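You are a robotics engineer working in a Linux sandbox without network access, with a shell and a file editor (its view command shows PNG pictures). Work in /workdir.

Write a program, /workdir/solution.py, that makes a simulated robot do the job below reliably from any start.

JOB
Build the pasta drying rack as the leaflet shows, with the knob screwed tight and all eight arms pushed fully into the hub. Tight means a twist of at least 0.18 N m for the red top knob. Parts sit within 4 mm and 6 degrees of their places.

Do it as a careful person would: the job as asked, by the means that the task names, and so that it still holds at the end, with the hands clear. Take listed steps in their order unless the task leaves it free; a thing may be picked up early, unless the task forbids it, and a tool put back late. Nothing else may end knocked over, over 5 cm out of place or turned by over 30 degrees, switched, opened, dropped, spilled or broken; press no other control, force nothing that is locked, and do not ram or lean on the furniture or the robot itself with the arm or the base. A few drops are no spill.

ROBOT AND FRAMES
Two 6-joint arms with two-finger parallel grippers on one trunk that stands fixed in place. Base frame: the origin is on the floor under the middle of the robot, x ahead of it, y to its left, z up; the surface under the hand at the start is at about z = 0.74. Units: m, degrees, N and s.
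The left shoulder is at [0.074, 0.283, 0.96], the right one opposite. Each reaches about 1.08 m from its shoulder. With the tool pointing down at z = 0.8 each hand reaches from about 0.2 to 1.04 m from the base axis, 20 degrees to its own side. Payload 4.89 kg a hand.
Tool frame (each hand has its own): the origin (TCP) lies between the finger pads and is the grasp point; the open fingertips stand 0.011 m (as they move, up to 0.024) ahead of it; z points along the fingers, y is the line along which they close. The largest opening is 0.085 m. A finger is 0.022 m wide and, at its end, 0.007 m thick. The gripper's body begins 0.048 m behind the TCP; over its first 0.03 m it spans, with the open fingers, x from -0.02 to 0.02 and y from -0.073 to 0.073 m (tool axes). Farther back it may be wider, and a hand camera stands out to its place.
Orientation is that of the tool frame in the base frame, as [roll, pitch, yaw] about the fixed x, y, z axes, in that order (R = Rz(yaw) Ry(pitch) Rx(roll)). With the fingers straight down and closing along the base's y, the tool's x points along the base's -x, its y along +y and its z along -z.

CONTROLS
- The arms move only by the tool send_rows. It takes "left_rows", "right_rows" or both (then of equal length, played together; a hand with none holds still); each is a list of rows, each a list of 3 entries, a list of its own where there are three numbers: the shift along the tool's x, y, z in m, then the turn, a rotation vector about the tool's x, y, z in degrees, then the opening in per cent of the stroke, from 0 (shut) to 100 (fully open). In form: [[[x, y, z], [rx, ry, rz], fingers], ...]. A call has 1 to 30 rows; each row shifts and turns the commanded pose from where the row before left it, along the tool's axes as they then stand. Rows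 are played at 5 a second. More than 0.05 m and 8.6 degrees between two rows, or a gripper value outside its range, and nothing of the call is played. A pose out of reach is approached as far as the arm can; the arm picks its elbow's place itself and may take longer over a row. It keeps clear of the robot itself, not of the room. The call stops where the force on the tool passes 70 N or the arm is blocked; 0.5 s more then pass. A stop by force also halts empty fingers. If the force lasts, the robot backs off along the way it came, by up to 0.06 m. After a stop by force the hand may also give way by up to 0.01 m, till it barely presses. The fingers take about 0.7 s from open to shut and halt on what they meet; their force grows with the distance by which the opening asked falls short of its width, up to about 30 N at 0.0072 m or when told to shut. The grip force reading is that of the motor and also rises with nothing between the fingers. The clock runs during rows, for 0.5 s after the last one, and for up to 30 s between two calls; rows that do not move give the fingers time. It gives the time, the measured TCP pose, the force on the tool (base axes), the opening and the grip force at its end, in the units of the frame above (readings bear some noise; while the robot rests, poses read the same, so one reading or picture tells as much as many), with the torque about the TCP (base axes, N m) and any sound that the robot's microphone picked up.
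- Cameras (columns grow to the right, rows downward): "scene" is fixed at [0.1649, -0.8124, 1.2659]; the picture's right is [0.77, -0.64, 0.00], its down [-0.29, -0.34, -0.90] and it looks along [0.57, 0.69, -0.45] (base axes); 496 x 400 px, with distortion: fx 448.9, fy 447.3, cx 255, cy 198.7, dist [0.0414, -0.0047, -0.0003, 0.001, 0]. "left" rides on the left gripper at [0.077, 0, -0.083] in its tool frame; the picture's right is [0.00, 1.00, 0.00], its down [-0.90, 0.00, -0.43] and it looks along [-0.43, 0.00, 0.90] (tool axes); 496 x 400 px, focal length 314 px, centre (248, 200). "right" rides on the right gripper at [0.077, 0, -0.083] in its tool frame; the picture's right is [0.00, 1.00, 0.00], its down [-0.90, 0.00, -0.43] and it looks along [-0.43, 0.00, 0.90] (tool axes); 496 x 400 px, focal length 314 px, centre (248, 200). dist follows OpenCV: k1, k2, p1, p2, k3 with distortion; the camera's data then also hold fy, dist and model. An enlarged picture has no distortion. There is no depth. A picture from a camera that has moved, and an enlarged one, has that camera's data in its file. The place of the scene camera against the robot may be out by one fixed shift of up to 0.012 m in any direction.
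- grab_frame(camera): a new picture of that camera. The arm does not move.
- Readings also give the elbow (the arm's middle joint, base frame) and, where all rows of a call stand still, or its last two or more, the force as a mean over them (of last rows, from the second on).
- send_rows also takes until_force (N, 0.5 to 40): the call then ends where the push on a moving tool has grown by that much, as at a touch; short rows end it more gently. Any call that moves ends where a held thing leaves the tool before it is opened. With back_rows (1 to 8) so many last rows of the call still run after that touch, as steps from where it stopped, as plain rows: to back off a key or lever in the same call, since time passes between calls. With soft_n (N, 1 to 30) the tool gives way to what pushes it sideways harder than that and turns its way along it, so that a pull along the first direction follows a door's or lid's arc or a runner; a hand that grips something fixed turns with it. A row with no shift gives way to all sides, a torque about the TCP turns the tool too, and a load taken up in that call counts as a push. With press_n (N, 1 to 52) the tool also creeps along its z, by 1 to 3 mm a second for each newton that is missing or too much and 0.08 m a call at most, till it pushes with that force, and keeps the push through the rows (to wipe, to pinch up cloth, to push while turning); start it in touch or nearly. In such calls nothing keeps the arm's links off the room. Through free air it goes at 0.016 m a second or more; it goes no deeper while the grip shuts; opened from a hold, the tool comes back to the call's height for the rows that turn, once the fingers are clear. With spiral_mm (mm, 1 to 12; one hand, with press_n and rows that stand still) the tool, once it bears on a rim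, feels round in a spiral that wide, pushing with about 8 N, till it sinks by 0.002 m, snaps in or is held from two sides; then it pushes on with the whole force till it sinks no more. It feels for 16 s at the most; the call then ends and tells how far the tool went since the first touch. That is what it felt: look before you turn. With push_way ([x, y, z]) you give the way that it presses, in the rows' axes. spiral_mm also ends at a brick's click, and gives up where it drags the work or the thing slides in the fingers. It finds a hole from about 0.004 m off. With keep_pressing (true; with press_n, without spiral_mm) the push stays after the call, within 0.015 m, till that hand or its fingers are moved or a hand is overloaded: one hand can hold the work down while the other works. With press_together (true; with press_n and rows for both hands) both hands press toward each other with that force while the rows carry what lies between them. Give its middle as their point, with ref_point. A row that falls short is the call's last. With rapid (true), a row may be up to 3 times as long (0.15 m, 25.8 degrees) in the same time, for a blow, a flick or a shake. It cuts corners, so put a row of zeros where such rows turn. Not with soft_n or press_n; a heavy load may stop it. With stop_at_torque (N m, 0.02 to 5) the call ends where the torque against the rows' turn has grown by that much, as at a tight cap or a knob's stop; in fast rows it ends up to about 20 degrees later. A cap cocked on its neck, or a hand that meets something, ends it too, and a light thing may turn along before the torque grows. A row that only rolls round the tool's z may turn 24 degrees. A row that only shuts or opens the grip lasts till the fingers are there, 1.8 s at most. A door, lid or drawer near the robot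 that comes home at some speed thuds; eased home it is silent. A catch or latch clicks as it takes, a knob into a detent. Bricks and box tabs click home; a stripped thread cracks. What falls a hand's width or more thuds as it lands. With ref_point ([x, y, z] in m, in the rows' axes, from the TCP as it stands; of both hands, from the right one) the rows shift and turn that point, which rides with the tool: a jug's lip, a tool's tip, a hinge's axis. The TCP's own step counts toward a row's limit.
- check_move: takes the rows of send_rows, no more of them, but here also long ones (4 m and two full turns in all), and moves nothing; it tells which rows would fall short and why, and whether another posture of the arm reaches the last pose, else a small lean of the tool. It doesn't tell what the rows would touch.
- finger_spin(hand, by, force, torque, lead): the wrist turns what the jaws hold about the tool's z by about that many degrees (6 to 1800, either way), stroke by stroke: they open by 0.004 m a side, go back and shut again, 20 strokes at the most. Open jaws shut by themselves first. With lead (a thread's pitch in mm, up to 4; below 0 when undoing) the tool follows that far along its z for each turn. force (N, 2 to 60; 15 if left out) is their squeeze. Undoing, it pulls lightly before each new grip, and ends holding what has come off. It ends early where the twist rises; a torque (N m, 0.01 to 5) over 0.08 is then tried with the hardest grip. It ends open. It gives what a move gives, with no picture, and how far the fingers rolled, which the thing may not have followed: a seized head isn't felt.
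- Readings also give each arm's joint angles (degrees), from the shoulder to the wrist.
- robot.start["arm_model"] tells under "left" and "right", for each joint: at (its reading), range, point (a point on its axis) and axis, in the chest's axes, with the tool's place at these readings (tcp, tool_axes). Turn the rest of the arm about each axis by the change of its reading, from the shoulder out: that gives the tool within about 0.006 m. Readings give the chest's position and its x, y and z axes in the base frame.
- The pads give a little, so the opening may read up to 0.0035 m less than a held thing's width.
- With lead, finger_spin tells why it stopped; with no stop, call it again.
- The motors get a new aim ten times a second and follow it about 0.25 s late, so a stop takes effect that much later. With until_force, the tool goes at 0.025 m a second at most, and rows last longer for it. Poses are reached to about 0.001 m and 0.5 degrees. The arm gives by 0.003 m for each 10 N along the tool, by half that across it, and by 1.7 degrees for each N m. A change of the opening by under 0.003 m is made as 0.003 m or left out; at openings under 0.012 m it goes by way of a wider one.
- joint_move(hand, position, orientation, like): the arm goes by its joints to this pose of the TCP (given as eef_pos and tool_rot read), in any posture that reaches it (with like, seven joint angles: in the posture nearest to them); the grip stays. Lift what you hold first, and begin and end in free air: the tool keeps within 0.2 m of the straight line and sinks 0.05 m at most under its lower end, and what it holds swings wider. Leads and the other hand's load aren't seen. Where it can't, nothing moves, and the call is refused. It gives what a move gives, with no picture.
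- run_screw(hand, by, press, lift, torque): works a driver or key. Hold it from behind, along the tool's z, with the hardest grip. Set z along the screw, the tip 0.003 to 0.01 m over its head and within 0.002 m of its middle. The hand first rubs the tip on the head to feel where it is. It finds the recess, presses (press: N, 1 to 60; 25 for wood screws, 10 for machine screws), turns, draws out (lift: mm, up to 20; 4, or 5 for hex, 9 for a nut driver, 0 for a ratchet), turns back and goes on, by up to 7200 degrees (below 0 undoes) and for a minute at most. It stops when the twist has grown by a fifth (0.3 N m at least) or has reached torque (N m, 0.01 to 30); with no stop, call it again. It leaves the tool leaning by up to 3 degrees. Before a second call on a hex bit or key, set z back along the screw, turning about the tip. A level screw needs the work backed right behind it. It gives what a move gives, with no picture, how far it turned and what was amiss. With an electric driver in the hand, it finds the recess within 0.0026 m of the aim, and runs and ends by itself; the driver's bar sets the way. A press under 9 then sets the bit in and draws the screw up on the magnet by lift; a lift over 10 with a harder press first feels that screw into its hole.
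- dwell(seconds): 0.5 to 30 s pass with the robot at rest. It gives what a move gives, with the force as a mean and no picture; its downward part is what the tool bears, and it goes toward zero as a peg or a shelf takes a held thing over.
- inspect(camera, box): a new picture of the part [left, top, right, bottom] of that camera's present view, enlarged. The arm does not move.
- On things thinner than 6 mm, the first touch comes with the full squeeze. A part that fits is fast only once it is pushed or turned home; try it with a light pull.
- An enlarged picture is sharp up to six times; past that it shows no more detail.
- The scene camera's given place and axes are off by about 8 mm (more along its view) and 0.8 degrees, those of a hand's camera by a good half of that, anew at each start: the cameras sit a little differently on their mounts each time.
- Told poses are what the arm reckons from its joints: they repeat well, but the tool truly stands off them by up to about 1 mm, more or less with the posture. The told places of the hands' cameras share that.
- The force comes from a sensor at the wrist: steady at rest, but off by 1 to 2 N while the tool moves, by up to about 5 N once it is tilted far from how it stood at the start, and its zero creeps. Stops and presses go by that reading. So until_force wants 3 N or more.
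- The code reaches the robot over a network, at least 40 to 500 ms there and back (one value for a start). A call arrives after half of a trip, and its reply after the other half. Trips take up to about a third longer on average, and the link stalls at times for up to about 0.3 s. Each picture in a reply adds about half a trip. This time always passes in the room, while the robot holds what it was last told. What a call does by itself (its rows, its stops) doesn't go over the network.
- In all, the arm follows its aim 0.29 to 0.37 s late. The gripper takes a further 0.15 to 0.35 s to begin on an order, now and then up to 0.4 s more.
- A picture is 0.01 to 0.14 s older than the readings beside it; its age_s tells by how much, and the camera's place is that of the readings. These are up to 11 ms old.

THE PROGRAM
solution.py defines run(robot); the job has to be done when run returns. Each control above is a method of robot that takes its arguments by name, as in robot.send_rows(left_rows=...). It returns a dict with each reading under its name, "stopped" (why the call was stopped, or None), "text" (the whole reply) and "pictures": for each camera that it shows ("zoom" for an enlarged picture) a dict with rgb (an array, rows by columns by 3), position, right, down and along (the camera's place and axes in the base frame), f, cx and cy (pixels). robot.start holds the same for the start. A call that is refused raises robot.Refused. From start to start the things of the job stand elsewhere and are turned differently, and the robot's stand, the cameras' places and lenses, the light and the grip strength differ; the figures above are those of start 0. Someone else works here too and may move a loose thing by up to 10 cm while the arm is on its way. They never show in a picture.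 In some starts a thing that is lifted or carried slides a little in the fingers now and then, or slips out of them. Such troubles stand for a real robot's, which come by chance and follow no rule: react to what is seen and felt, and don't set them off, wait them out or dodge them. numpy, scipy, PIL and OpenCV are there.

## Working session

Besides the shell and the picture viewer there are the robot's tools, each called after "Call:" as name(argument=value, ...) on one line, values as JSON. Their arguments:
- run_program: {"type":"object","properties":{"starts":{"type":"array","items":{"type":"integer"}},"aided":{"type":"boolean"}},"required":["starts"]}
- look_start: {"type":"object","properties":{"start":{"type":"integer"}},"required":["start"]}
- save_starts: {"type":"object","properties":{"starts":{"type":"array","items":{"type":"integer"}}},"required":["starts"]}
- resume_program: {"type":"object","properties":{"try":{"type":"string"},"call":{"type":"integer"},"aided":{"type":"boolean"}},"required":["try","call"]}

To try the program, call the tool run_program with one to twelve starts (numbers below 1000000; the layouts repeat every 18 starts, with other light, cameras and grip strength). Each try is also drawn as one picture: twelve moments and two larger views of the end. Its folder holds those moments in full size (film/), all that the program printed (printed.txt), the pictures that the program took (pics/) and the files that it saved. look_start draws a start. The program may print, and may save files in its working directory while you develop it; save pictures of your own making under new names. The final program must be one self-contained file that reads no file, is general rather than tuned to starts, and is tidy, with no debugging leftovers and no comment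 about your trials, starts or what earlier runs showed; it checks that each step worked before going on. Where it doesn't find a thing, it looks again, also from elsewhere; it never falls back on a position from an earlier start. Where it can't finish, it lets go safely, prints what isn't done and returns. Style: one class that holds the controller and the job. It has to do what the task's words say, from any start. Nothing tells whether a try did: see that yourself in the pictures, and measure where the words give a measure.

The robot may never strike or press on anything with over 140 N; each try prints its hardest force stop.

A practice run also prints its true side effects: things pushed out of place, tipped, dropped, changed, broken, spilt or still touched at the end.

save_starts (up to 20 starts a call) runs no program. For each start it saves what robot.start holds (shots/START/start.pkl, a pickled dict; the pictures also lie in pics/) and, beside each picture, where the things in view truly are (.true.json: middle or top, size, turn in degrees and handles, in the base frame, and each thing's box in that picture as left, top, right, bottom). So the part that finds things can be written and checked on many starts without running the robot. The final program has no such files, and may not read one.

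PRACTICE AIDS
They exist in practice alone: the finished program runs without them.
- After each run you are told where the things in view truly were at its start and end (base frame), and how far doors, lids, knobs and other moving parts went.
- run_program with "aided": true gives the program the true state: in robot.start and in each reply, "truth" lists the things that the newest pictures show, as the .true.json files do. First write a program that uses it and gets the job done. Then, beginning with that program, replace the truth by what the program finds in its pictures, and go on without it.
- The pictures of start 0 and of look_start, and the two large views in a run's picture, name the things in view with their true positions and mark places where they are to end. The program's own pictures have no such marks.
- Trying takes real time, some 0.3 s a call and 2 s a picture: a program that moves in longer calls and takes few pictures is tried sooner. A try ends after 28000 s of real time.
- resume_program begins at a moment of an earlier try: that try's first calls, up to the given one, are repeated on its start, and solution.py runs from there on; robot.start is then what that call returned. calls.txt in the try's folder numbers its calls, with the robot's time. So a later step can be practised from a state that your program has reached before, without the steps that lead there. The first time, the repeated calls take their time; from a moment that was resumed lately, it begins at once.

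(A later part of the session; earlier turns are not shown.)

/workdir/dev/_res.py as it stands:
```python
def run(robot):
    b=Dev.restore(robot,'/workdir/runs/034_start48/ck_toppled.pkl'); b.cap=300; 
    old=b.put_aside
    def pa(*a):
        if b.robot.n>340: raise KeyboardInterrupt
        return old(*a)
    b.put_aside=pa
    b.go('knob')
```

View /workdir/m.png

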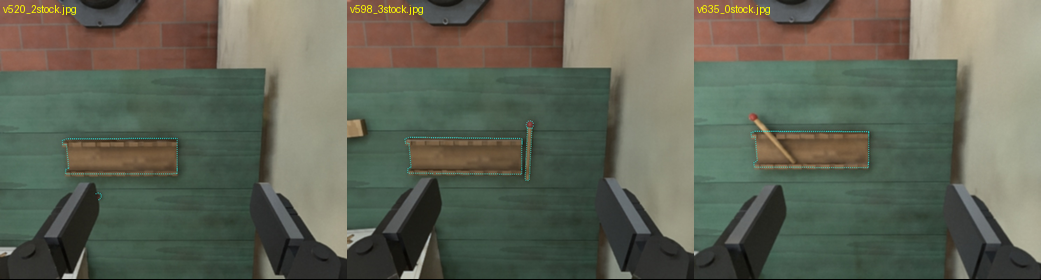

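```bash
cd /workdir && ls && wc -l src/* && cat dev/mk.sh && cat dev/ed.py && cat dev/res.sh
```

```text
__pycache__
dev
log.txt
m.png
m1.png
m2.png
m_left.png
m_right.png
m_scene.png
pics
runs
shots
solution.py
src
src_024
src_031
src_old
start0
states
   76 src/a_geometry.py
  138 src/b_shapes.py
  147 src/c_robot.py
  219 src/d_vision.py
  210 src/e_search.py
  114 src/e_take.py
  510 src/f_controller.py
  522 src/g_job.py
 1936 total
#!/bin/bash
# usage: dev/mk.sh [experiment.py]
cd /workdir
if [ -n "$1" ]; then cat src/*.py > solution.py; echo >> solution.py; cat dev/tools.py dev/harness.py "$@" >> solution.py; else cat src/*.py > solution.py; fi
python3 -m py_compile solution.py && wc -l solution.py
def sub(path, a, b):
    path='/workdir/src/'+path
    s=open(path).read(); assert s.count(a)==1, (path,s.count(a),a); open(path,'w').write(s.replace(a,b))
def between(path, a, z, b):
    path='/workdir/src/'+path
    s=open(path).read(); assert s.count(a)==1,(path,a); i=s.index(a); j=s.index(z,i+1); open(path,'w').write(s[:i]+b+s[j:])
#!/bin/bash
# usage: dev/res.sh RUN CK [stop_after]
cd /workdir
printf "def run(robot):\n    Dev.restore(robot,'/workdir/runs/$1/ck_$2.pkl').go(${3:+'$3'})\n" > dev/_res.py
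dev/mk.sh dev/_res.py; tail -1 solution.py
```

```bash
cd /workdir && cat src/a_geometry* src/b_shapes* src/c_robot*
```

```text
"""Builds the pasta drying rack: feet, post, hub, collar, knob and eight arms."""
from contextlib import suppress
from functools import cache
from itertools import chain, product
from types import SimpleNamespace as Record

import cv2
import numpy as np
from numpy.linalg import inv as inverse
from scipy import ndimage
from scipy.spatial import ConvexHull, cKDTree
from scipy.spatial.transform import Rotation

X, Y, Z = np.eye(3)


# ---------------------------------------------------------------- poses (4 x 4 matrices)

def pose(place=(0, 0, 0), axes=np.eye(3)):
    out = np.eye(4)
    out[:3, :3], out[:3, 3] = axes, place
    return out


def shift(*vector):
    return pose(np.ravel(vector))


def turn(axis, degrees):
    return pose(axes=Rotation.from_rotvec(np.radians(degrees) * np.asarray(axis)).as_matrix())


def twist(vector):
    """The pose of a shift (m) and a rotation vector (radians)."""
    return pose(vector[:3], cv2.Rodrigues(np.asarray(vector[3:], float))[0])


def apply(frame, points):
    return np.asarray(points) @ frame[:3, :3].T + frame[:3, 3]


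def length(vectors):
    return np.linalg.norm(vectors, axis=-1)


def unit(vector):
    return np.asarray(vector) / max(length(vector), 1e-12)


def heading(vector):
    return np.degrees(np.arctan2(vector[1], vector[0]))


def angle(a, b):
    return np.degrees(np.arccos(np.clip(unit(a) @ unit(b), -1, 1)))


def rotation_vector(start, end):
    """The turn from one pose to another, in degrees about the axes of the first."""
    return Rotation.from_matrix(start[:3, :3].T @ end[:3, :3]).as_rotvec(degrees=True)


def swing(start, end):
    """The least turn that takes one direction to another."""
    return turn(unit(np.cross(start, end)), angle(start, end))


def about(centre, motion):
    return shift(centre) @ motion @ shift(-np.asarray(centre))


def tool_down(place, yaw=0.0, tilt=0.0):
    """A tool pose with the fingers down; a positive tilt swings them to the camera's side."""
    return shift(place) @ turn(Z, yaw) @ turn(Y, 180 + tilt)


# ---------------------------------------------------------------- the parts

FOOT_HEIGHT, POST_BODY, HUB_HEIGHT, COLLAR_HEIGHT = 0.028, 0.200, 0.028, 0.012
THREAD_LENGTH, THREAD_PITCH_MM = 0.0073, 1.25
HUB_RADIUS, HOLE_DEPTH, ARM_LENGTH = 0.029, 0.016, 0.140


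def ring(radius, z, corners=32):
    around = (np.arange(corners) + 0.5) * 2 * np.pi / corners
    return np.c_[radius * np.cos(around), radius * np.sin(around), np.full(corners, z)] / 1000


def polygon(width, z, corners):
    return ring(width / 2 / np.cos(np.pi / corners), z, corners)


def turned(*profile):
    """A convex solid turned about z, from (z, radius) pairs in mm."""
    return np.vstack([ring(radius, z) for z, radius in profile])


def prism(corners, *profile):
    """A convex prism along z, from (z, width across the flats) pairs in mm."""
    return np.vstack([polygon(width, z, corners) for z, width in profile])


def plank(*profile):
    """A convex piece of a foot, from (x, z) pairs in mm."""
    return np.array([(x, y, z) for x, z in profile for y in (-18, 18)]) / 1000


def cuboid(low, high):
    return np.array(list(product(*zip(low, high)))) / 1000


def solid(corners, colour):
    planes = np.unique(ConvexHull(corners).equations.round(6), axis=0)
    return Record(corners=corners, planes=planes, colour=colour, middle=corners.mean(0),
                  radius=length(corners - corners.mean(0)).max())


def shape(pieces, rims=(), middle=0.0, spacing=0.003):
    """Convex solids and hole rims with their colours, the middle, and points on the surface."""
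    solids, skin = [solid(*piece) for piece in pieces], []
    for each in solids:
        low, high = each.corners.min(0) - 0.002, each.corners.max(0) + 0.002
        grid = np.stack(np.meshgrid(*map(np.arange, low, high, [spacing] * 3)), -1).reshape(-1, 3)
        outside = grid @ each.planes[:, :3].T + each.planes[:, 3]
        gap, face = outside.max(1), outside.argmax(1)
        near = abs(gap) < 0.6 * spacing
        skin.append(grid[near] - gap[near, None] * each.planes[face[near], :3])
    return Record(solids=solids, rims=rims, middle=middle * Z, skin=np.vstack(skin))


def foot(notch_up):
    outer = [(110, 0), (110, 16.4), (70.7, 28)]
    if notch_up:
        half = plank((18.2, 0), *outer, (19.6, 28), (18.2, 26.6))
    else:
        half = plank((18.2, 1.4), (19.6, 0), *outer, (18.2, 28))
    low = 0 if notch_up else 14
    bridge = plank((-18.2, low), (18.2, low), (18.2, low + 14), (-18.2, low + 14))
    rims = [(polygon(16.3, low + 14, 4), Z, "wood"), (polygon(16.3, low, 4), -Z, "wood")]
    return shape([(half, "wood"), (half * (-1, 1, 1), "wood"), (bridge, "wood")], rims, 0.014)


BALL = (turned((125, 5), (128, 7.4), (132, 8), (136, 7.4), (140, 4)), "red")
SHAPES = {
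    "lower foot": foot(notch_up=True),
    "upper foot": foot(notch_up=False),
    "post": shape([(prism(4, (-26.7, 12.6), (-24.8, 16), (0, 16)), "wood"),
                   (turned((0, 17), (9, 17), (20, 12)), "wood"),
                   (turned((20, 12), (29.3, 14.6), (39.7, 12)), "wood"),
                   (turned((39.7, 12), (174.5, 12)), "wood"),
                   (turned((174.5, 12), (187.6, 17), (200, 17)), "wood"),
                   (prism(4, (200, 12), (223.7, 12), (226.2, 8)), "wood"),
                   (turned((226.2, 3.8), (252, 3.8)), "steel")], middle=0.105),
    "hub": shape([(prism(8, (0, 58), (28, 58)), "red")],
                 [(polygon(12.35, 28, 4), Z, "red"), (polygon(12.35, 0, 4), -Z, "red")], 0.014),
    "collar": shape([(turned((0, 16.6), (0.4, 17), (11.6, 17), (12, 16.6)), "wood")],
                    [(ring(4.4, 12), Z, "wood"), (ring(4.4, 0), -Z, "wood")], 0.006),
    "knob": shape([(turned((0, 12), (3.7, 12)), "red"),
                   (turned((3.7, 12), (6.9, 16), (22.7, 16), (28.8, 12), (30.3, 4)), "red")],
                  [(ring(4, 0), -Z, "red")], 0.015),
    "arm": shape([(turned((0, 3.7), (2.1, 5), (125, 5)), "wood"), BALL], middle=0.070),
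    "ball": shape([BALL], middle=0.132),
    "tip": shape([(turned((0, 3.7), (2.1, 5), (6, 5)), "wood"), (turned((6, 5), (60, 5)), "steel")]),
    "tray": shape([(cuboid((-130, -40, 0), (130, 40, 4)), "wood"),
                   (cuboid((-130, -40, 4), (130, -30, 20)), "wood"),
                   (cuboid((-130, 30, 4), (130, 40, 20)), "wood")], middle=0.010),
    "block": shape([(prism(4, (0, 60), (30, 60)), "wood")], middle=0.015),
}

# The rim of a hole in the hub, in the frame of the arm that it takes.
MOUTH = Record(solids=[], rims=[(ring(5.8, 1000 * HOLE_DEPTH), Z, "red")], middle=HOLE_DEPTH * Z)

# Where each part sits in the frame of the lower foot.
SEATS = {
    "lower foot": pose(),
    "upper foot": turn(Z, 90),
    "post": shift(FOOT_HEIGHT * Z),
    "hub": shift((FOOT_HEIGHT + POST_BODY) * Z),
    "collar": shift((FOOT_HEIGHT + POST_BODY + HUB_HEIGHT) * Z),
    "knob": shift((FOOT_HEIGHT + POST_BODY + HUB_HEIGHT + COLLAR_HEIGHT) * Z),
}


def arm_seat(hole):
    """Where an arm sits in the frame of the lower foot; its z runs from its tip to its ball."""
    return SEATS["hub"] @ turn(Z, 45 * hole) @ shift(HUB_RADIUS - HOLE_DEPTH, 0, HUB_HEIGHT / 2) @ turn(Y, 90)


def joined(placed):
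    """One shape out of (kind, pose) pairs."""
    placed = [(SHAPES[kind], at) for kind, at in placed]
    return Record(
        solids=[solid(apply(at, s.corners), s.colour) for each, at in placed for s in each.solids],
        rims=[(apply(at, rim), at[:3, :3] @ out, colour) for each, at in placed for rim, out, colour in each.rims],
        middle=apply(placed[0][1], placed[0][0].middle),
        skin=np.vstack([apply(at, each.skin) for each, at in placed]))


def part(kind, at):
    return Record(kind=kind, shape=SHAPES[kind], at=at)


def middle(thing):
    return apply(thing.at, thing.shape.middle)


def skin(thing):
    return apply(thing.at, thing.shape.skin)


def without(things, *left_out):
    return [thing for thing in things if not any(thing is each for each in left_out)]


# ---------------------------------------------------------------- the robot's arms

STROKE = 0.085
CAMERA_TILT = 25.45
MOUNT = shift(0.077, 0, -0.0825) @ turn(Y, -CAMERA_TILT) @ turn(Z, 90)
SHOULDER = np.array([0.06, -0.42, 0.96])
UPPER_ARM, FOREARM, ELBOW_OFFSET, WRIST_OFFSET, WRIST_LINK, HAND_LINK = 0.425, 0.392, 0.007, 0.127, 0.1, 0.242
JOINT_LOW = np.array([-100, -60, 22, -62, 22, -172])
JOINT_HIGH = np.array([100, 100, 155, 268, 158, 172])
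MIRROR = {"right": np.eye(4), "left": np.diag([1.0, -1, 1, 1])}
OTHER = {"right": "left", "left": "right"}


def linkage(joints):
    """The right arm's tool pose, and its links as (from, to, radius), at these joint angles."""
    pan, lift, elbow, pitch, swing, roll = np.radians(joints)
    ahead = np.array([np.cos(pan), np.sin(pan), 0])
    side = np.array([-ahead[1], ahead[0], 0])
    bend = SHOULDER + ELBOW_OFFSET * side + UPPER_ARM * (np.sin(lift) * ahead + np.cos(lift) * Z)
    first = bend + FOREARM * (np.sin(lift + elbow) * ahead + np.cos(lift + elbow) * Z)
    second = first + WRIST_OFFSET * side
    slope = lift + elbow - pitch
    link = np.cos(slope) * ahead - np.sin(slope) * Z
    third = second + WRIST_LINK * link
    z = np.cos(swing) * side - np.sin(swing) * (np.cos(slope) * Z + np.sin(slope) * ahead)
    x = -np.cos(roll) * link - np.sin(roll) * np.cross(z, link)
    links = [(bend - 0.01 * side, bend + 0.13 * side, 0.065), (bend, first, 0.05), (first - 0.02 * side, second, 0.05),
             (second - 0.02 * link, third + 0.01 * link, 0.048), (third - 0.02 * z, third + 0.09 * z, 0.045)]
    return pose(third + HAND_LINK * z, np.c_[x, np.cross(z, x), z]), links


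def tool_at(hand, joints):
    return MIRROR[hand] @ linkage(joints)[0] @ MIRROR[hand]


def links_at(hand, joints):
    return [(apply(MIRROR[hand], a), apply(MIRROR[hand], b), radius) for a, b, radius in linkage(joints)[1]]


def joints_for(hand, tool, margin=0.0):
    """The joint angles for a tool pose, or None where it is out of comfortable reach."""
    tool = MIRROR[hand] @ tool @ MIRROR[hand]
    x, z = tool[:3, 0], tool[:3, 2]
    third = tool[:3, 3] - HAND_LINK * z - SHOULDER
    reach = np.hypot(third[0], third[1])
    if reach < 0.2:
        return None
    pan = np.arctan2(third[1], third[0]) - np.arcsin((ELBOW_OFFSET + WRIST_OFFSET) / reach)
    ahead = np.array([np.cos(pan), np.sin(pan), 0])
    swing = np.arccos(np.clip(z[1] * ahead[0] - z[0] * ahead[1], -1, 1))
    slope = np.arctan2(-z @ ahead, -z[2])
    link = np.cos(slope) * ahead - np.sin(slope) * Z
    first = third - WRIST_LINK * link
    out, up = first @ ahead, first[2]
    bent = (out ** 2 + up ** 2 - UPPER_ARM ** 2 - FOREARM ** 2) / (2 * UPPER_ARM * FOREARM)
    if abs(bent) > 1:
        return None
    elbow = np.arccos(bent)
    lift = np.arctan2(out, up) - np.arctan2(FOREARM * np.sin(elbow), UPPER_ARM + FOREARM * bent)
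    roll = np.arctan2(-x @ np.cross(z, link), -x @ link)
    joints = np.degrees([pan, lift, elbow, lift + elbow - slope, swing, roll])
    joints[3] = (joints[3] + 76) % 360 - 76
    return joints if (joints > JOINT_LOW + margin).all() and (joints < JOINT_HIGH - margin).all() else None


def fingertip(opening):
    """How far the fingertips stand ahead of the TCP."""
    return np.sqrt(0.0573 ** 2 - (opening / 2 - 0.0055) ** 2) - 0.0327


def hand_boxes(opening):
    """The hand as (low, high) boxes in the tool frame, for its half with y > 0."""
    pad, tip = opening / 2, fingertip(opening)
    return np.array([[(-0.011, pad, tip - 0.014), (0.011, pad + 0.008, tip)],
                     [(-0.011, pad, tip - 0.040), (0.011, pad + 0.014, tip - 0.014)],
                     [(-0.018, max(pad - 0.004, 0), -0.05), (0.018, pad + 0.026, tip - 0.040)],
                     [(-0.020, 0, -0.11), (0.020, 0.072, -0.048)],
                     [(-0.056, 0, -0.16), (0.040, 0.040, -0.083)],
                     [(0.030, 0, -0.12), (0.102, 0.016, -0.079)]])


def hand_shape(opening):
    """What of the hand can hide something from a camera."""
    return Record(solids=[solid(cuboid((low[0] - 1, 500 * opening, low[2] - 1), high + 1) * (1, side, 1), "hand")
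                          for low, high in 1000 * hand_boxes(opening)[:3] for side in (1, -1)])


def hand_heights(tool, opening):
    """The lowest point of each of the hand's boxes."""
    boxes, up = hand_boxes(opening), tool[2, :3]
    return tool[2, 3] + (boxes[..., ::2] * up[::2]).min(1).sum(1) - boxes[:, 1, 1] * abs(up[1])


def hand_gaps(tool, opening, points):
    """The distance of each point from the hand."""
    local = apply(inverse(tool), points)
    local[:, 1] = abs(local[:, 1])
    boxes = hand_boxes(opening)[:, :, None]
    beyond = np.maximum(boxes[:, 0] - local, local - boxes[:, 1])
    return (length(np.maximum(beyond, 0)) + np.minimum(beyond.max(2), 0)).min(0)


def link_balls(hand, joints):
    """The forearm and wrist as centres and radii of balls."""
    balls = [(centre, radius) for a, b, radius in links_at(hand, joints)
             for centre in np.linspace(a, b, int(length(b - a) / 0.035) + 2)]
    return np.array([b[0] for b in balls]), np.array([b[1] for b in balls])


def straight(start, end, step=0.045, degrees=8.0):
    """Poses along a straight line, without the first one."""
    spin = rotation_vector(start, end)
    count = int(max(length(end[:3, 3] - start[:3, 3]) / step, length(spin) / degrees)) + 1
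    return [shift((end[:3, 3] - start[:3, 3]) * share) @ start @ turn(spin, share)
            for share in np.arange(1, count + 1) / count]


def by_joints(hand, start, end):
    """Poses along an even turn of all joints, without the first one."""
    count = int(abs(end - start).max() / 8) + 1
    while True:
        poses = [tool_at(hand, joints) for joints in np.linspace(start, end, count + 1)]
        worst = max(max(length(b[:3, 3] - a[:3, 3]) / 0.046, length(rotation_vector(a, b)) / 8.2)
                    for a, b in zip(poses, poses[1:]))
        if worst <= 1:
            return poses[1:]
        count = int(count * worst) + 1


def arm_points(hand, tool, opening):
    """Points on the surface of a hand and its arm."""
    boxes = [np.stack(np.meshgrid(*[np.linspace(a, b, int((b - a) / 0.008) + 2) for a, b in box.T]), -1).reshape(-1, 3)
             for box in hand_boxes(opening)]
    points = [apply(tool, np.vstack(boxes) * (1, side, 1)) for side in (1, -1)]
    joints = joints_for(hand, tool, -15)
    if joints is not None:
        ways = np.array([unit(way) for way in product((-1, 0, 1), repeat=3)])
        points += [centre + radius * ways for centre, radius in zip(*link_balls(hand, joints))]
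    return np.vstack(points)


def looking_at(target, distance, yaw=0.0, tilt=0.0):
    """The tool pose whose camera has the target a little above the middle of its picture."""
    camera = tool_down((0, 0, 0), yaw, tilt) @ MOUNT
    return tool_down(target - apply(camera, distance * unit([0, -0.15, 1])), yaw, tilt)
```

```bash
cd /workdir && cat src/d_vision.py
```

```text
# ---------------------------------------------------------------- measuring in pictures

TABLE_COLOUR = np.array([72.0, 95.0, 80.0])


def colour_gain(rgb):
    """Factors that take out a camera's brightness and colour cast, judged by the green table."""
    smooth = cv2.GaussianBlur(rgb, (0, 0), 2).astype(np.float32).reshape(-1, 3)
    red, green, blue = smooth.T
    greenness = (2 * green - 1.5 * red - 0.5 * blue) / (smooth.sum(1) + 30)
    return TABLE_COLOUR / np.median(smooth[greenness > 0.6 * np.percentile(greenness, 90)], axis=0)


def colour_signals(rgb):
    red, green, blue = np.moveaxis(rgb, -1, 0)
    return {"red": red - 1.5 * green + 0.5 * blue, "wood": np.minimum(red - blue, 2 * (green - blue))}


def told_pose(picture):
    axes = np.c_[picture["right"], picture["down"], picture["along"]]
    return pose(picture["position"], Rotation.from_matrix(axes).as_matrix())


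def make_view(picture, gain, mount, mount_error, opening):
    """A hand camera's picture, ready for measuring."""
    told = told_pose(picture)
    tool = told @ inverse(mount)
    rgb = cv2.GaussianBlur((picture["rgb"] * gain).astype(np.float32), (0, 0), 0.7)
    return Record(rgb=rgb, signals=colour_signals(rgb), at=told @ mount_error, tool=tool,
                  focus=picture["f"], centre=np.array([picture["cx"], picture["cy"]]),
                  size=np.array(rgb.shape[1::-1]), cover=[Record(shape=hand_shape(opening), at=tool)])


def project(view, points):
    local = (points - view.at[:3, 3]) @ view.at[:3, :3]
    return local[..., :2] / np.maximum(local[..., 2:], 0.01) * view.focus + view.centre


def sample(image, pixels):
    pixels = (pixels - 0.5).astype(np.float32)
    return cv2.remap(image, pixels[..., 0], pixels[..., 1], cv2.INTER_LINEAR, borderMode=cv2.BORDER_REPLICATE)


def in_picture(view, pixels, border=3):
    return ((pixels > border) & (pixels < view.size - border)).all(-1)


def hidden(eye, points, things):
    """Which points one of the things hides from the eye."""
    covered = np.zeros(len(points), bool)
    for thing in things:
        back = inverse(thing.at)
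        start = apply(back, eye)
        rays = apply(back, points) - start
        span = length(rays)
        rays = rays / span[:, None]
        for each in thing.shape.solids:
            along = rays @ (each.middle - start)
            near = ~covered & (along ** 2 > length(each.middle - start) ** 2 - each.radius ** 2)
            if near.any():
                rate = rays[near] @ each.planes[:, :3].T + 1e-12
                crossing = -(each.planes[:, :3] @ start + each.planes[:, 3] + 0.0003) / rate
                enters = np.where(rate < 0, crossing, 0).max(1)
                leaves = np.where(rate > 0, crossing, 9).min(1)
                covered[near] = (enters < leaves) & (enters < span[near] - 0.002)
    return covered


def outline(thing, view, cover, step=3.0):
    """The visible edges of a thing: points in its frame, their outward normals in the picture, and colours."""
    eye = apply(inverse(thing.at), view.at[:3, 3])
    hulls = []
    for each in thing.shape.solids:
        pixels = project(view, apply(thing.at, each.corners))
        if (pixels.max(0) > 0).all() and (pixels.min(0) < view.size).all():
            order = cv2.convexHull(pixels.astype(np.float32), returnPoints=False)[:, 0]
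            hulls.append((each.corners[order], pixels[order], each.colour, 1))
    rims = [(rim, project(view, apply(thing.at, rim)), colour, -1) for rim, out, colour in thing.shape.rims
            if angle(out, eye - rim.mean(0)) < 72]
    points, normals, red = [np.zeros((0, 3))], [np.zeros((0, 2))], [np.zeros(0, bool)]
    for corners, pixels, colour, outward in hulls + rims:
        if colour == "steel":
            continue
        sides = np.roll(pixels, -1, 0) - pixels
        spans = length(sides) + 1e-9
        ends = np.r_[0, np.cumsum(spans)]
        marks = np.arange(step / 2, ends[-1], step)
        side = np.searchsorted(ends, marks) - 1
        share = ((marks - ends[side]) / spans[side])[:, None]
        found = corners[side] + (np.roll(corners, -1, 0) - corners)[side] * share
        winding = np.sign((pixels[:, 0] * sides[:, 1] - pixels[:, 1] * sides[:, 0]).sum())
        normal = outward * winding * sides[side, ::-1] * (1, -1) / spans[side, None]
        beside = project(view, apply(thing.at, found)) + 1.5 * normal
        keep = in_picture(view, beside, 4)
        for _, other, other_colour, _ in hulls if outward > 0 else ():
            if other is not pixels and other_colour == colour:
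                edges, offsets = np.roll(other, -1, 0) - other, beside[:, None] - other
                keep &= (edges[:, 0] * offsets[..., 1] < edges[:, 1] * offsets[..., 0]).any(1)
        points.append(found[keep])
        normals.append(normal[keep])
        red.append(np.full(keep.sum(), colour == "red"))
    points, normals, red = map(np.concatenate, (points, normals, red))
    seen = ~hidden(view.at[:3, 3], apply(thing.at, points), [thing, *cover, *view.cover])
    return points[seen], normals[seen], red[seen]


def find_edges(view, pixels, normals, red, reach):
    """How far along each normal the part's colour ends, and whether it does so clearly."""
    steps = np.arange(-int(reach) - 4, int(reach) + 5)
    lines = pixels[:, None] + normals[:, None] * steps[:, None]
    signal = np.where(red[:, None], sample(view.signals["red"], lines), sample(view.signals["wood"], lines))
    fall, steps = signal[:, :-2] - signal[:, 2:], steps[1:-1]
    best = (fall * np.exp(-0.5 * (steps / (reach + 1)) ** 2))[:, 2:-2].argmax(1) + 2
    around = np.take_along_axis(fall, best[:, None] + np.arange(-2, 3), 1)
    weights = np.maximum(around - 0.3 * around[:, 2:3], 0) + 1e-9
    inside = np.take_along_axis(signal, best[:, None] - 1, 1)[:, 0]
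    return steps[best] + weights @ np.arange(-2, 3) / weights.sum(1), (around[:, 2] > 5) & (inside > 8)


def freedom(pivot, millimetres, degrees):
    """How far a thing may be off its assumed pose, along and about the axes of a pivot."""
    return pivot, np.r_[np.broadcast_to(millimetres, 3) / 1000, np.radians(np.broadcast_to(degrees, 3))]


def edge_marks(thing, view, cover, reach):
    """The points of a thing's outline that have an edge within reach, and the pixels of those edges."""
    points, normals, red = outline(thing, view, cover)
    if not len(points):
        return None
    pixels = project(view, apply(thing.at, points))
    scale = view.focus / length(apply(thing.at, points.mean(0)) - view.at[:3, 3])
    offsets, clear = find_edges(view, pixels, normals, red, max(reach * scale, 1.5))
    return Record(thing=thing, view=view, points=points[clear], normals=normals[clear], red=red[clear],
                  edges=(pixels + normals * offsets[:, None])[clear], counts=np.bincount(red, minlength=2),
                  loose=max(0.4 * reach * scale, 0.6), near=max(0.0006 * scale, 1.0))


def misses(marks):
    """How many pixels each outline point lies beyond its edge."""
    return ((project(marks.view, apply(marks.thing.at, marks.points)) - marks.edges) * marks.normals).sum(1)


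def miss_rates(marks, pivot):
    """How the misses change with the six motions of the thing about its pivot, and those of the camera."""
    places = apply(marks.thing.at, marks.points)
    local = apply(inverse(marks.view.at), places)
    slope = np.c_[marks.normals, -(marks.normals * local[:, :2]).sum(1) / local[:, 2]] * marks.view.focus / local[:, 2:]
    turned_slope = slope @ marks.view.at[:3, :3].T @ pivot[:3, :3]
    return np.c_[turned_slope, np.cross(apply(inverse(pivot), places), turned_slope), -slope, -np.cross(local, slope)]


def rate(thing, own_marks):
    """Sets `seen`, the number of visible outline points, and `match`, the share of them that lie on an edge.

    Each colour of the thing counts alike, so that an arm whose ball is elsewhere does not match.
    """
    counts = sum((marks.counts for marks in own_marks), np.zeros(2))
    hits = sum((np.bincount(marks.red[abs(misses(marks)) < marks.near], minlength=2) for marks in own_marks), 0)
    colours = [each.colour for each in thing.shape.solids] + [colour for _, _, colour in thing.shape.rims]
    thing.seen, thing.match = int(counts.sum()), (hits / np.maximum(counts, 6))[np.isin(("wood", "red"), colours)].mean()


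def fit(movable, views, reaches, cover=(), adrift=(), drift=(2, 0.1)):
    """Moves things, given as (thing, freedom), until their outlines lie on the edges in the views.

    Each group of views that is adrift moves too, by about the drift (mm, degrees); these moves are returned.
    """
    things = [thing for thing, _ in movable]
    spreads = np.concatenate([spread for _, (_, spread) in movable] + [freedom(None, *drift)[1]] * len(adrift))
    guesses = [thing.at for thing in things]
    drifting = {id(view): (len(things) + number, view, view.at)
                for number, group in enumerate(adrift) for view in group}
    change, slots = np.zeros(len(spreads)), np.arange(len(spreads)).reshape(-1, 6)
    for reach in reaches:
        found = [[marks for view in views
                  if (marks := edge_marks(thing, view, [*without(things, thing), *cover], reach))] for thing in things]
        for _ in range(4):
            stiffness, pull = np.diag(spreads ** -2), -change / spreads ** 2
            for own, own_marks, (_, (pivot, _)) in zip(slots, found, movable):
                for marks in own_marks:
                    columns = np.r_[own, slots[drifting[id(marks.view)][0]]] if id(marks.view) in drifting else own
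                    rates, miss = miss_rates(marks, pivot)[:, :len(columns)], misses(marks)
                    weighted = rates.T / (1 + (miss / marks.loose) ** 2) ** 2 / (2 * marks.loose) ** 2
                    stiffness[np.ix_(columns, columns)] += weighted @ rates
                    pull[columns] -= weighted @ miss
            change += np.linalg.solve(stiffness, pull)
            for own, guess, (thing, (pivot, _)) in zip(slots, guesses, movable):
                thing.at = pivot @ twist(change[own]) @ inverse(pivot) @ guess
            for number, view, told in drifting.values():
                view.at = told @ twist(change[slots[number]])
    for thing, own_marks in zip(things, found):
        rate(thing, own_marks)
    return [twist(change[own]) for own in slots[len(things):]]


def locate(movable, views, cover=(), adrift=()):
    """Fits things that should be near their assumed poses; where they match badly, also from farther off."""
    things = [thing for thing, _ in movable]
    guesses, results = [(each, each.at) for each in (*things, *adrift)], []
    for reaches in ((0.005, 0.003), (0.016, 0.011, 0.007, 0.005, 0.003)):
        for each, at in guesses:
            each.at = at
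        fit(movable, views, (*reaches, 0.0015, 0.0008, 0.0004), cover, [[view] for view in adrift])
        results.append([dict(vars(thing)) for thing in things])
        if all(thing.match > 0.75 for thing in things):
            break
    for thing, best in zip(things, max(results, key=lambda result: sum(each["match"] for each in result))):
        vars(thing).update(best)


def locate_along(thing, slack, views, cover, farthest):
    """Fits a thing that may also have slid along its axis, by up to so much."""
    readings = []
    for slid in np.arange(0, farthest, 0.007):
        readings.append(part(thing.kind, thing.at @ shift(slid * Z)))
        locate([(readings[-1], slack)], views, cover)
        if readings[-1].match > 0.8:
            break
    vars(thing).update(vars(max(readings, key=lambda each: each.match)))
```

```bash
cd /workdir && cat src/e_search.py src/e_take.py
```

```text
# ---------------------------------------------------------------- finding things on the table

CELL = 0.003
GRID = np.stack(np.meshgrid(np.arange(0.25, 1.3, CELL), np.arange(-0.95, 0.85, CELL), indexing="ij"), -1)
LEAFLET_WIDTH, LEAFLET_DEPTH, LEAFLET_HEIGHT = 0.42, 0.193, 0.265
KIT = {"lower foot": 1, "upper foot": 1, "post": 1, "hub": 1, "collar": 1, "knob": 1, "arm": 8}
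FEET = ("lower foot", "upper foot")
UPRIGHT, LYING = pose(), turn(Y, 90)

# The ways that each kind can rest, with the headings to try; larger kinds come first.
RESTS = {
    "tray": [(UPRIGHT, range(0, 180, 5))],
    "post": [(LYING, range(0, 360, 5))],
    "lower foot": [(UPRIGHT, range(0, 180, 5))],
    "upper foot": [(UPRIGHT, range(0, 180, 5))],
    "hub": [(UPRIGHT, range(0, 45, 15)), (LYING, range(0, 180, 15))],
    "block": [(UPRIGHT, range(0, 90, 15))],
    "knob": [(UPRIGHT, [0]), (LYING, range(0, 360, 30)), (turn(Y, 180), [0])],
    "arm": [(turn(Y, 88.7), range(0, 360, 5))],
    "collar": [(UPRIGHT, [0]), (LYING, range(0, 180, 15))],
}


def resting(kind, rest):
    """The pose of a part that rests on the plane z = 0, with its middle over the origin."""
    centred = rest @ shift(-SHAPES[kind].middle)
    return shift(-apply(centred, SHAPES[kind].skin)[:, 2].min() * Z) @ centred


@cache
def stencils(kind, way, yaw):
    """For each colour of a resting part, a filter that is positive on it and negative around it."""
    at = turn(Z, yaw) @ resting(kind, RESTS[kind][way][0])
    half = int(length(apply(at, SHAPES[kind].skin)[:, :2]).max() / CELL) + 5
    areas = {}
    for each in SHAPES[kind].solids:
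        area = areas.setdefault(each.colour, np.zeros((8 * half + 4,) * 2, np.uint8))
        corners = (apply(at, each.corners)[:, 1::-1] / CELL + half) * 4 + 2
        cv2.fillConvexPoly(area, cv2.convexHull(corners.astype(np.int32)), 1)
    areas = {colour: area.reshape(2 * half + 1, 4, -1, 4).mean((1, 3)) for colour, area in areas.items()}
    beside = ndimage.distance_transform_edt(sum(areas.values()) < 0.3) > 1
    rings = {colour: beside & (ndimage.distance_transform_edt(area < 0.3) < 3.5) for colour, area in areas.items()}
    return {colour: (area / area.sum() - 0.8 * rings[colour] / rings[colour].sum()).astype(np.float32)
            for colour, area in areas.items() if colour != "steel"}


def from_above(view, height):
    """The picture laid onto the grid at a height; black where the camera does not see that place."""
    rgb = view.rgb.copy()
    for each in view.cover[0].shape.solids:
        cv2.fillConvexPoly(rgb, cv2.convexHull(project(view, apply(view.tool, each.corners)).astype(np.int32)), 0)
    pixels = project(view, np.dstack([GRID, np.full(GRID.shape[:2], height)]))
    return sample(rgb, pixels) * in_picture(view, pixels, 1)[..., None]


def largest_patch(mask):
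    labels, count = ndimage.label(mask)
    return labels == 1 + np.bincount(labels.ravel(), minlength=2)[1:].argmax()


def find_table(views, height):
    """The table top: its height, and for each grid cell how far that lies inside its edge."""
    green = np.zeros(GRID.shape[:2], bool)
    for view in views:
        r, g, b = np.moveaxis(from_above(view, height), -1, 0)
        green |= (g > 1.17 * r) & (g > 1.1 * b) & (g > 45)
    patch = cv2.morphologyEx(ndimage.binary_closing(green).astype(np.uint8), cv2.MORPH_OPEN, np.ones((19, 19)))
    top = np.zeros(patch.shape, np.uint8)
    cv2.fillConvexPoly(top, cv2.convexHull(np.argwhere(patch)[:, ::-1].astype(np.int32)), 1)
    inside = (ndimage.distance_transform_edt(top) - ndimage.distance_transform_edt(1 - top)) * CELL
    return Record(height=height, inside=inside)


def cells(points):
    index = np.rint((np.asarray(points)[..., :2] - GRID[0, 0]) / CELL).astype(int)
    return tuple(np.moveaxis(np.clip(index, 0, np.array(GRID.shape[:2]) - 1), -1, 0))


def find_leaflet(views, table):
    """The leaflet, which stands like a tent, from its lower front edge; None where there is none."""
    white = np.zeros(GRID.shape[:2], bool)
    for view in views:
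        r, g, b = np.moveaxis(from_above(view, table.height), -1, 0)
        white |= (r > 110) & (b > 0.85 * r) & (g < 1.13 * r)
    white = ndimage.binary_opening(white & (table.inside > 0.02), iterations=2)
    patch = largest_patch(ndimage.binary_closing(white, iterations=4))
    columns = np.flatnonzero(patch.any(0))
    if len(columns) * CELL < LEAFLET_WIDTH / 2:
        return None
    front = GRID[patch.argmax(0)[columns], columns]
    yaws = np.arange(-40, 40, 0.5)
    depths = front @ np.array([np.cos(np.radians(yaws)), np.sin(np.radians(yaws))])
    edge = np.percentile(depths, 10, axis=0)
    best = (abs(depths - edge) < 0.006).sum(0).argmax()
    ends = front[depths[:, best] < edge[best] + 0.04][[0, -1]]
    sideways = apply(turn(Z, -yaws[best]), [*ends.mean(0), 0])[1]
    tent = np.array([(x, y, z) for x, z in ((0, 0), (LEAFLET_DEPTH / 2, LEAFLET_HEIGHT), (LEAFLET_DEPTH, 0))
                     for y in (-LEAFLET_WIDTH / 2, LEAFLET_WIDTH / 2)])
    return Record(kind="leaflet", shape=shape([(tent, "paper")], spacing=0.008),
                  at=turn(Z, yaws[best]) @ shift(edge[best], sideways, table.height))


def candidates(kind, maps, table):
    """Resting poses at which the colour maps look like this kind, the best first."""
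    found = []
    for (corner, colours), (way, (rest, yaws)) in product(maps, enumerate(RESTS[kind])):
        scores = np.array([np.min([cv2.filter2D(colours[colour], -1, stencil, borderType=cv2.BORDER_CONSTANT)
                                   for colour, stencil in stencils(kind, way, yaw).items()], axis=0) for yaw in yaws])
        best = scores.max(0)
        for row, column in np.argwhere((best > 0.2) & (best == ndimage.maximum_filter(best, 7))):
            at = shift(*GRID[corner[0] + row, corner[1] + column], table.height)
            found.append((best[row, column],
                          at @ turn(Z, yaws[scores[:, row, column].argmax()]) @ resting(kind, rest)))
    return sorted(found, key=lambda each: -each[0])


def lying_freedom(thing, millimetres=6, degrees=5, least_rise=0):
    """The freedom of a loose thing, which may also lean on another one if it is long."""
    axis = thing.at[:3, 2] if thing.kind in ("arm", "post") else thing.at[:3, 0]
    rise, roll, lean = {"arm": (8, 0.01, 6), "post": (5, 20, 3)}.get(thing.kind, (1.5, 0.5, 0.5))
    return freedom(shift(middle(thing)) @ turn(Z, heading(axis)),
                   (millimetres, millimetres, max(rise, least_rise)), (roll, lean, degrees))


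def footprint(things):
    covered = np.zeros(GRID.shape[:2], bool)
    for thing in things:
        covered[cells(skin(thing))] = True
    return cv2.dilate(covered.astype(np.uint8), np.ones((2, 2))) > 0


def overlap(thing, others):
    """The share of a thing that lies on or under others, seen from above; small things may lie in the tray."""
    ignored = ("leaflet", "tray") if thing.kind in ("arm", "knob", "hub") else ("leaflet",)
    return footprint([other for other in others if other.kind not in ignored])[cells(skin(thing))].mean()


def best_reading(guess, views, cover, least_rise=0):
    """Fits a loose thing, trying also the poses and kinds that look almost the same."""
    readings = [part(guess.kind, guess.at)]
    fit([(readings[0], lying_freedom(guess, least_rise=least_rise))], views, (0.008, 0.005, 0.003, 0.0015), cover)
    if readings[0].match < 0.3:
        return readings[0]
    rolls = {"hub": (0, 45), "post": (0, 22.5, 45, 67.5)}.get(guess.kind, [0])
    readings = [part(kind, readings[0].at @ turn(Z, roll))
                for kind, roll in product(FEET if guess.kind in FEET else [guess.kind], rolls)]
    if guess.kind == "knob":
        place = shift(*middle(readings[0])[:2], skin(readings[0])[:, 2].min())
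        readings = [part("knob", place @ turn(Z, yaw) @ resting("knob", rest))
                    for rest, yaws in RESTS["knob"] for yaw in yaws]
    for each in readings:
        fit([(each, lying_freedom(each, least_rise=least_rise))], views, (0.005, 0.002, 0.001, 0.0005), cover)
    best = max(readings, key=lambda each: each.match + 0.05 * (each.at[2, 2] > 0.7))
    best.rivals = [round(float(each.match), 2) for each in readings]
    best.notch_up = readings[0].match - readings[-1].match
    return best


def colour_maps(views, table, known=()):
    """For each view, how red and how wooden the table looks in front of the leaflet."""
    free = table.inside > -0.03
    for thing in known:
        if thing.kind == "leaflet":
            local = apply(inverse(thing.at), np.dstack([GRID, np.zeros(free.shape)]))
            free &= (local[..., 0] < 0.005) | (abs(local[..., 1]) > LEAFLET_WIDTH / 2 + local[..., 0] / 4)
    maps = []
    for view in views:
        rgb = from_above(view, table.height + 0.012) * free[..., None]
        for window in ndimage.find_objects(rgb.any(2).astype(int)):
            signals = colour_signals(rgb[window])
            maps.append(((window[0].start, window[1].start),
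                         {"wood": np.clip(signals["wood"] / 70, 0, 1), "red": np.clip(signals["red"] / 45, 0, 1)}))
    return maps


def foot_places(views, table):
    """Poses at which the lower foot of a standing rack could be."""
    for _, at in candidates("lower foot", colour_maps(views, table), table)[:8]:
        yield from (at @ turn(Z, yaw) for yaw in range(0, 360, 90))


def search(views, table, wanted, known=(), least_rise=0):
    """Looks for so many things of each kind, apart from the known ones."""
    maps, found = colour_maps(views, table, known), []
    for kind in RESTS:
        kinds = [each for each in (FEET if kind in FEET else [kind]) for _ in range(wanted.get(each, 0))]
        if not kinds or kind == FEET[1]:
            continue
        tried, chosen = [], []
        for score, at in candidates(kind, maps, table):
            sure = [other for other in tried if other.match > 0.8]
            if len(tried) >= 10 + 5 * len(kinds) or len(sure) >= len(kinds) and score < 0.5:
                break
            if overlap(part(kind, at), [*known, *found, *sure]) < 0.7:
                for rise in (0, 0.015) if kind == "arm" and len(views) > 1 else [0]:
                    tried.append(best_reading(part(kind, shift(rise * Z) @ at), views, [*known, *found], least_rise))
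                    tried[-1].score = score
                    if tried[-1].match > 0.9:
                        break
        for thing in sorted(tried, key=lambda each: -each.match - each.score / 2):
            good = thing.match > (0.55 if kind in KIT else 0.35) and thing.seen > 8
            if good and len(chosen) < len(kinds) and overlap(thing, [*known, *found, *chosen]) < 0.7:
                chosen.append(thing)
        if kind in FEET and len(chosen) == len(kinds) == 2:
            for thing, own in zip(sorted(chosen, key=lambda each: -each.notch_up), FEET):
                thing.kind, thing.shape = own, SHAPES[own]
        found += chosen
    return found


# ---------------------------------------------------------------- ways to take a part

LOOK_BACK = 0.11

# Where a lying round part can be taken: (place along its axis, width, cost).
STATIONS = {
    "post": [(z / 1000, 0.024, abs(z - 85) / 60) for z in (60, 85, 110, 135, 158)],
    "arm": [(z / 1000, 0.010, abs(z - 80) / 40) for z in (35, 50, 65, 73, 80, 90, 100)],
    "hub": [(0.014, 0.058, 0)],
    "collar": [(0.006, 0.034, 0)],
    "knob": [(0.015, 0.032, 0)],
}


def upright(thing):
    return abs(thing.at[2, 2]) > 0.7


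def pinches(thing):
    """The places where the fingers can close on a thing: (point, direction, width, cost)."""
    axes = thing.at[:3, :3]
    if thing.kind in FEET:
        return [(apply(thing.at, (x / 1000, 0, 0.014)), axes[:, 1], 0.036, abs(abs(x) - 36) / 40)
                for x in (-75, -55, -36, 36, 55, 75)]
    if upright(thing):
        z, width, _ = (0.198, 0.034, 0) if thing.kind == "post" else STATIONS[thing.kind][0]
        return [(apply(thing.at, z * Z), axes @ turn(Z, yaw)[:3, 0], width, 0)
                for yaw in range(0, 180, 45 if thing.kind == "hub" else 15)]
    return [(apply(thing.at, z * Z), unit(np.cross(Z, axes[:, 2])), width, cost)
            for z, width, cost in STATIONS[thing.kind]]


def grips(thing, table_height, tilts, leans=(0,)):
    """Tool poses for taking a thing from above: tilted about the line of closing, leaning about a lying axis."""
    deepest = {"arm": 0.008, "post": 0.012, "collar": 0.0035, "knob": 0.009, "hub": 0.005}.get(thing.kind, 0.007)
    found = []
    for (point, closing, width, cost), side, tilt, lean in product(pinches(thing), (1, -1), tilts, leans):
        up = Z
        if not upright(thing):
            closing = apply(turn(thing.at[:3, 2], lean), closing)
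            up = np.cross(thing.at[:3, 2], closing)
            up = up * np.sign(up[2])
        elif lean:
            continue
        y = side * unit(closing - (closing @ up) * up)
        depth = min(deepest, point[2] - table_height - 0.001 - abs(y[2]) * (width / 2 + 0.011))
        if depth < 0.0015:
            continue
        corner = np.array([-0.011 * np.clip(tilt / 15, -1, 1), 0, fingertip(width)])
        turned_down = pose(point - depth * up, np.c_[np.cross(y, up), y, up]) @ turn(Y, 180 + tilt)
        spare = (0.011 - abs(corner[0])) * abs(np.sin(np.radians(tilt)))
        found.append(Record(tool=shift(spare * up) @ turned_down @ shift(-corner), width=width, tilt=tilt,
                            lean=lean, point=point, cost=cost + abs(tilt) / 40 + abs(lean) / 4))
    return found


def fit_for_work(thing, grip):
    """Whether a part can go from this grip straight to its seat."""
    toward_camera = thing.at[:3, 2] @ grip.tool[:3, 0]
    station = apply(inverse(thing.at), grip.point)[2]
    if thing.kind == "arm":
        return toward_camera > 0 and 0.07 < station < 0.095
    if thing.kind == "post" and not upright(thing):
        return toward_camera < 0 and station < 0.12
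    return thing.at[2, 2] > 0.7


def laid_down(thing, grip):
    """The pose over the origin in which a held part is put down; one that has toppled gets a quarter turn."""
    at = pose(axes=thing.at[:3, :3])
    if thing.kind in ("hub", "collar", "knob") and at[2, 2] < 0.7:
        at = turn(grip.tool[:3, 1], -90 * np.sign(grip.tilt)) @ at
    axis = at[:3, 2]
    level = unit(axis * (1, 1, 0)) + (0.023 * Z if thing.kind == "arm" else 0)
    return resting(thing.kind, swing(axis, np.sign(axis[2]) * Z if abs(axis[2]) > 0.7 else level) @ at)


def right_way_up(kind, at):
    """The hub and the collar are the same either way up."""
    flipped = kind in ("hub", "collar") and at[2, 2] < -0.7
    return at @ about(SHAPES[kind].middle, turn(X, 180)) if flipped else at


def lies_on(upper, lower):
    """Whether one thing lies on another."""
    above, below = skin(upper), skin(lower)
    if above[:, 2].max() < below[:, 2].max() - 0.012 or length(middle(upper) - middle(lower)) > 0.3:
        return False
    over = cKDTree(below[:, :2]).query(above[:, :2], distance_upper_bound=0.002)[0] < 1
    under = cKDTree(above[:, :2]).query(below[:, :2], distance_upper_bound=0.002)[0] < 1
    return over.sum() > 5 and above[over, 2].mean() > below[under, 2].mean() + 0.004


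def room_around(things):
    """For each grid cell, how far it is from the nearest of the things."""
    return ndimage.distance_transform_edt(~footprint(things)) * CELL


def free_spots(thing, flat, room, near):
    """Poses where a part can lie, given its pose over the origin: roomy ones near a point first."""
    places = GRID[::6, ::6][(room[::6, ::6] > 0.02) & (GRID[::6, ::6, 0] < 0.9)]
    found = []
    for yaw in range(-180, 180, 20):
        at = turn(Z, yaw) @ flat
        gaps = room[cells(places[:, None] + apply(at, thing.shape.skin[::25])[:, :2])].min(1)
        costs = 0.08 * length(places - near[:2]) - np.minimum(gaps, 0.04) + abs(yaw) / 40000
        costs[gaps < 0.012] = np.inf
        while np.isfinite(costs).any():
            best = costs.argmin()
            found.append((costs[best], shift(*places[best], near[2]) @ at))
            costs[length(places - places[best]) < 0.06] = np.inf
    return [at for _, at in sorted(found, key=lambda each: each[0])]
```

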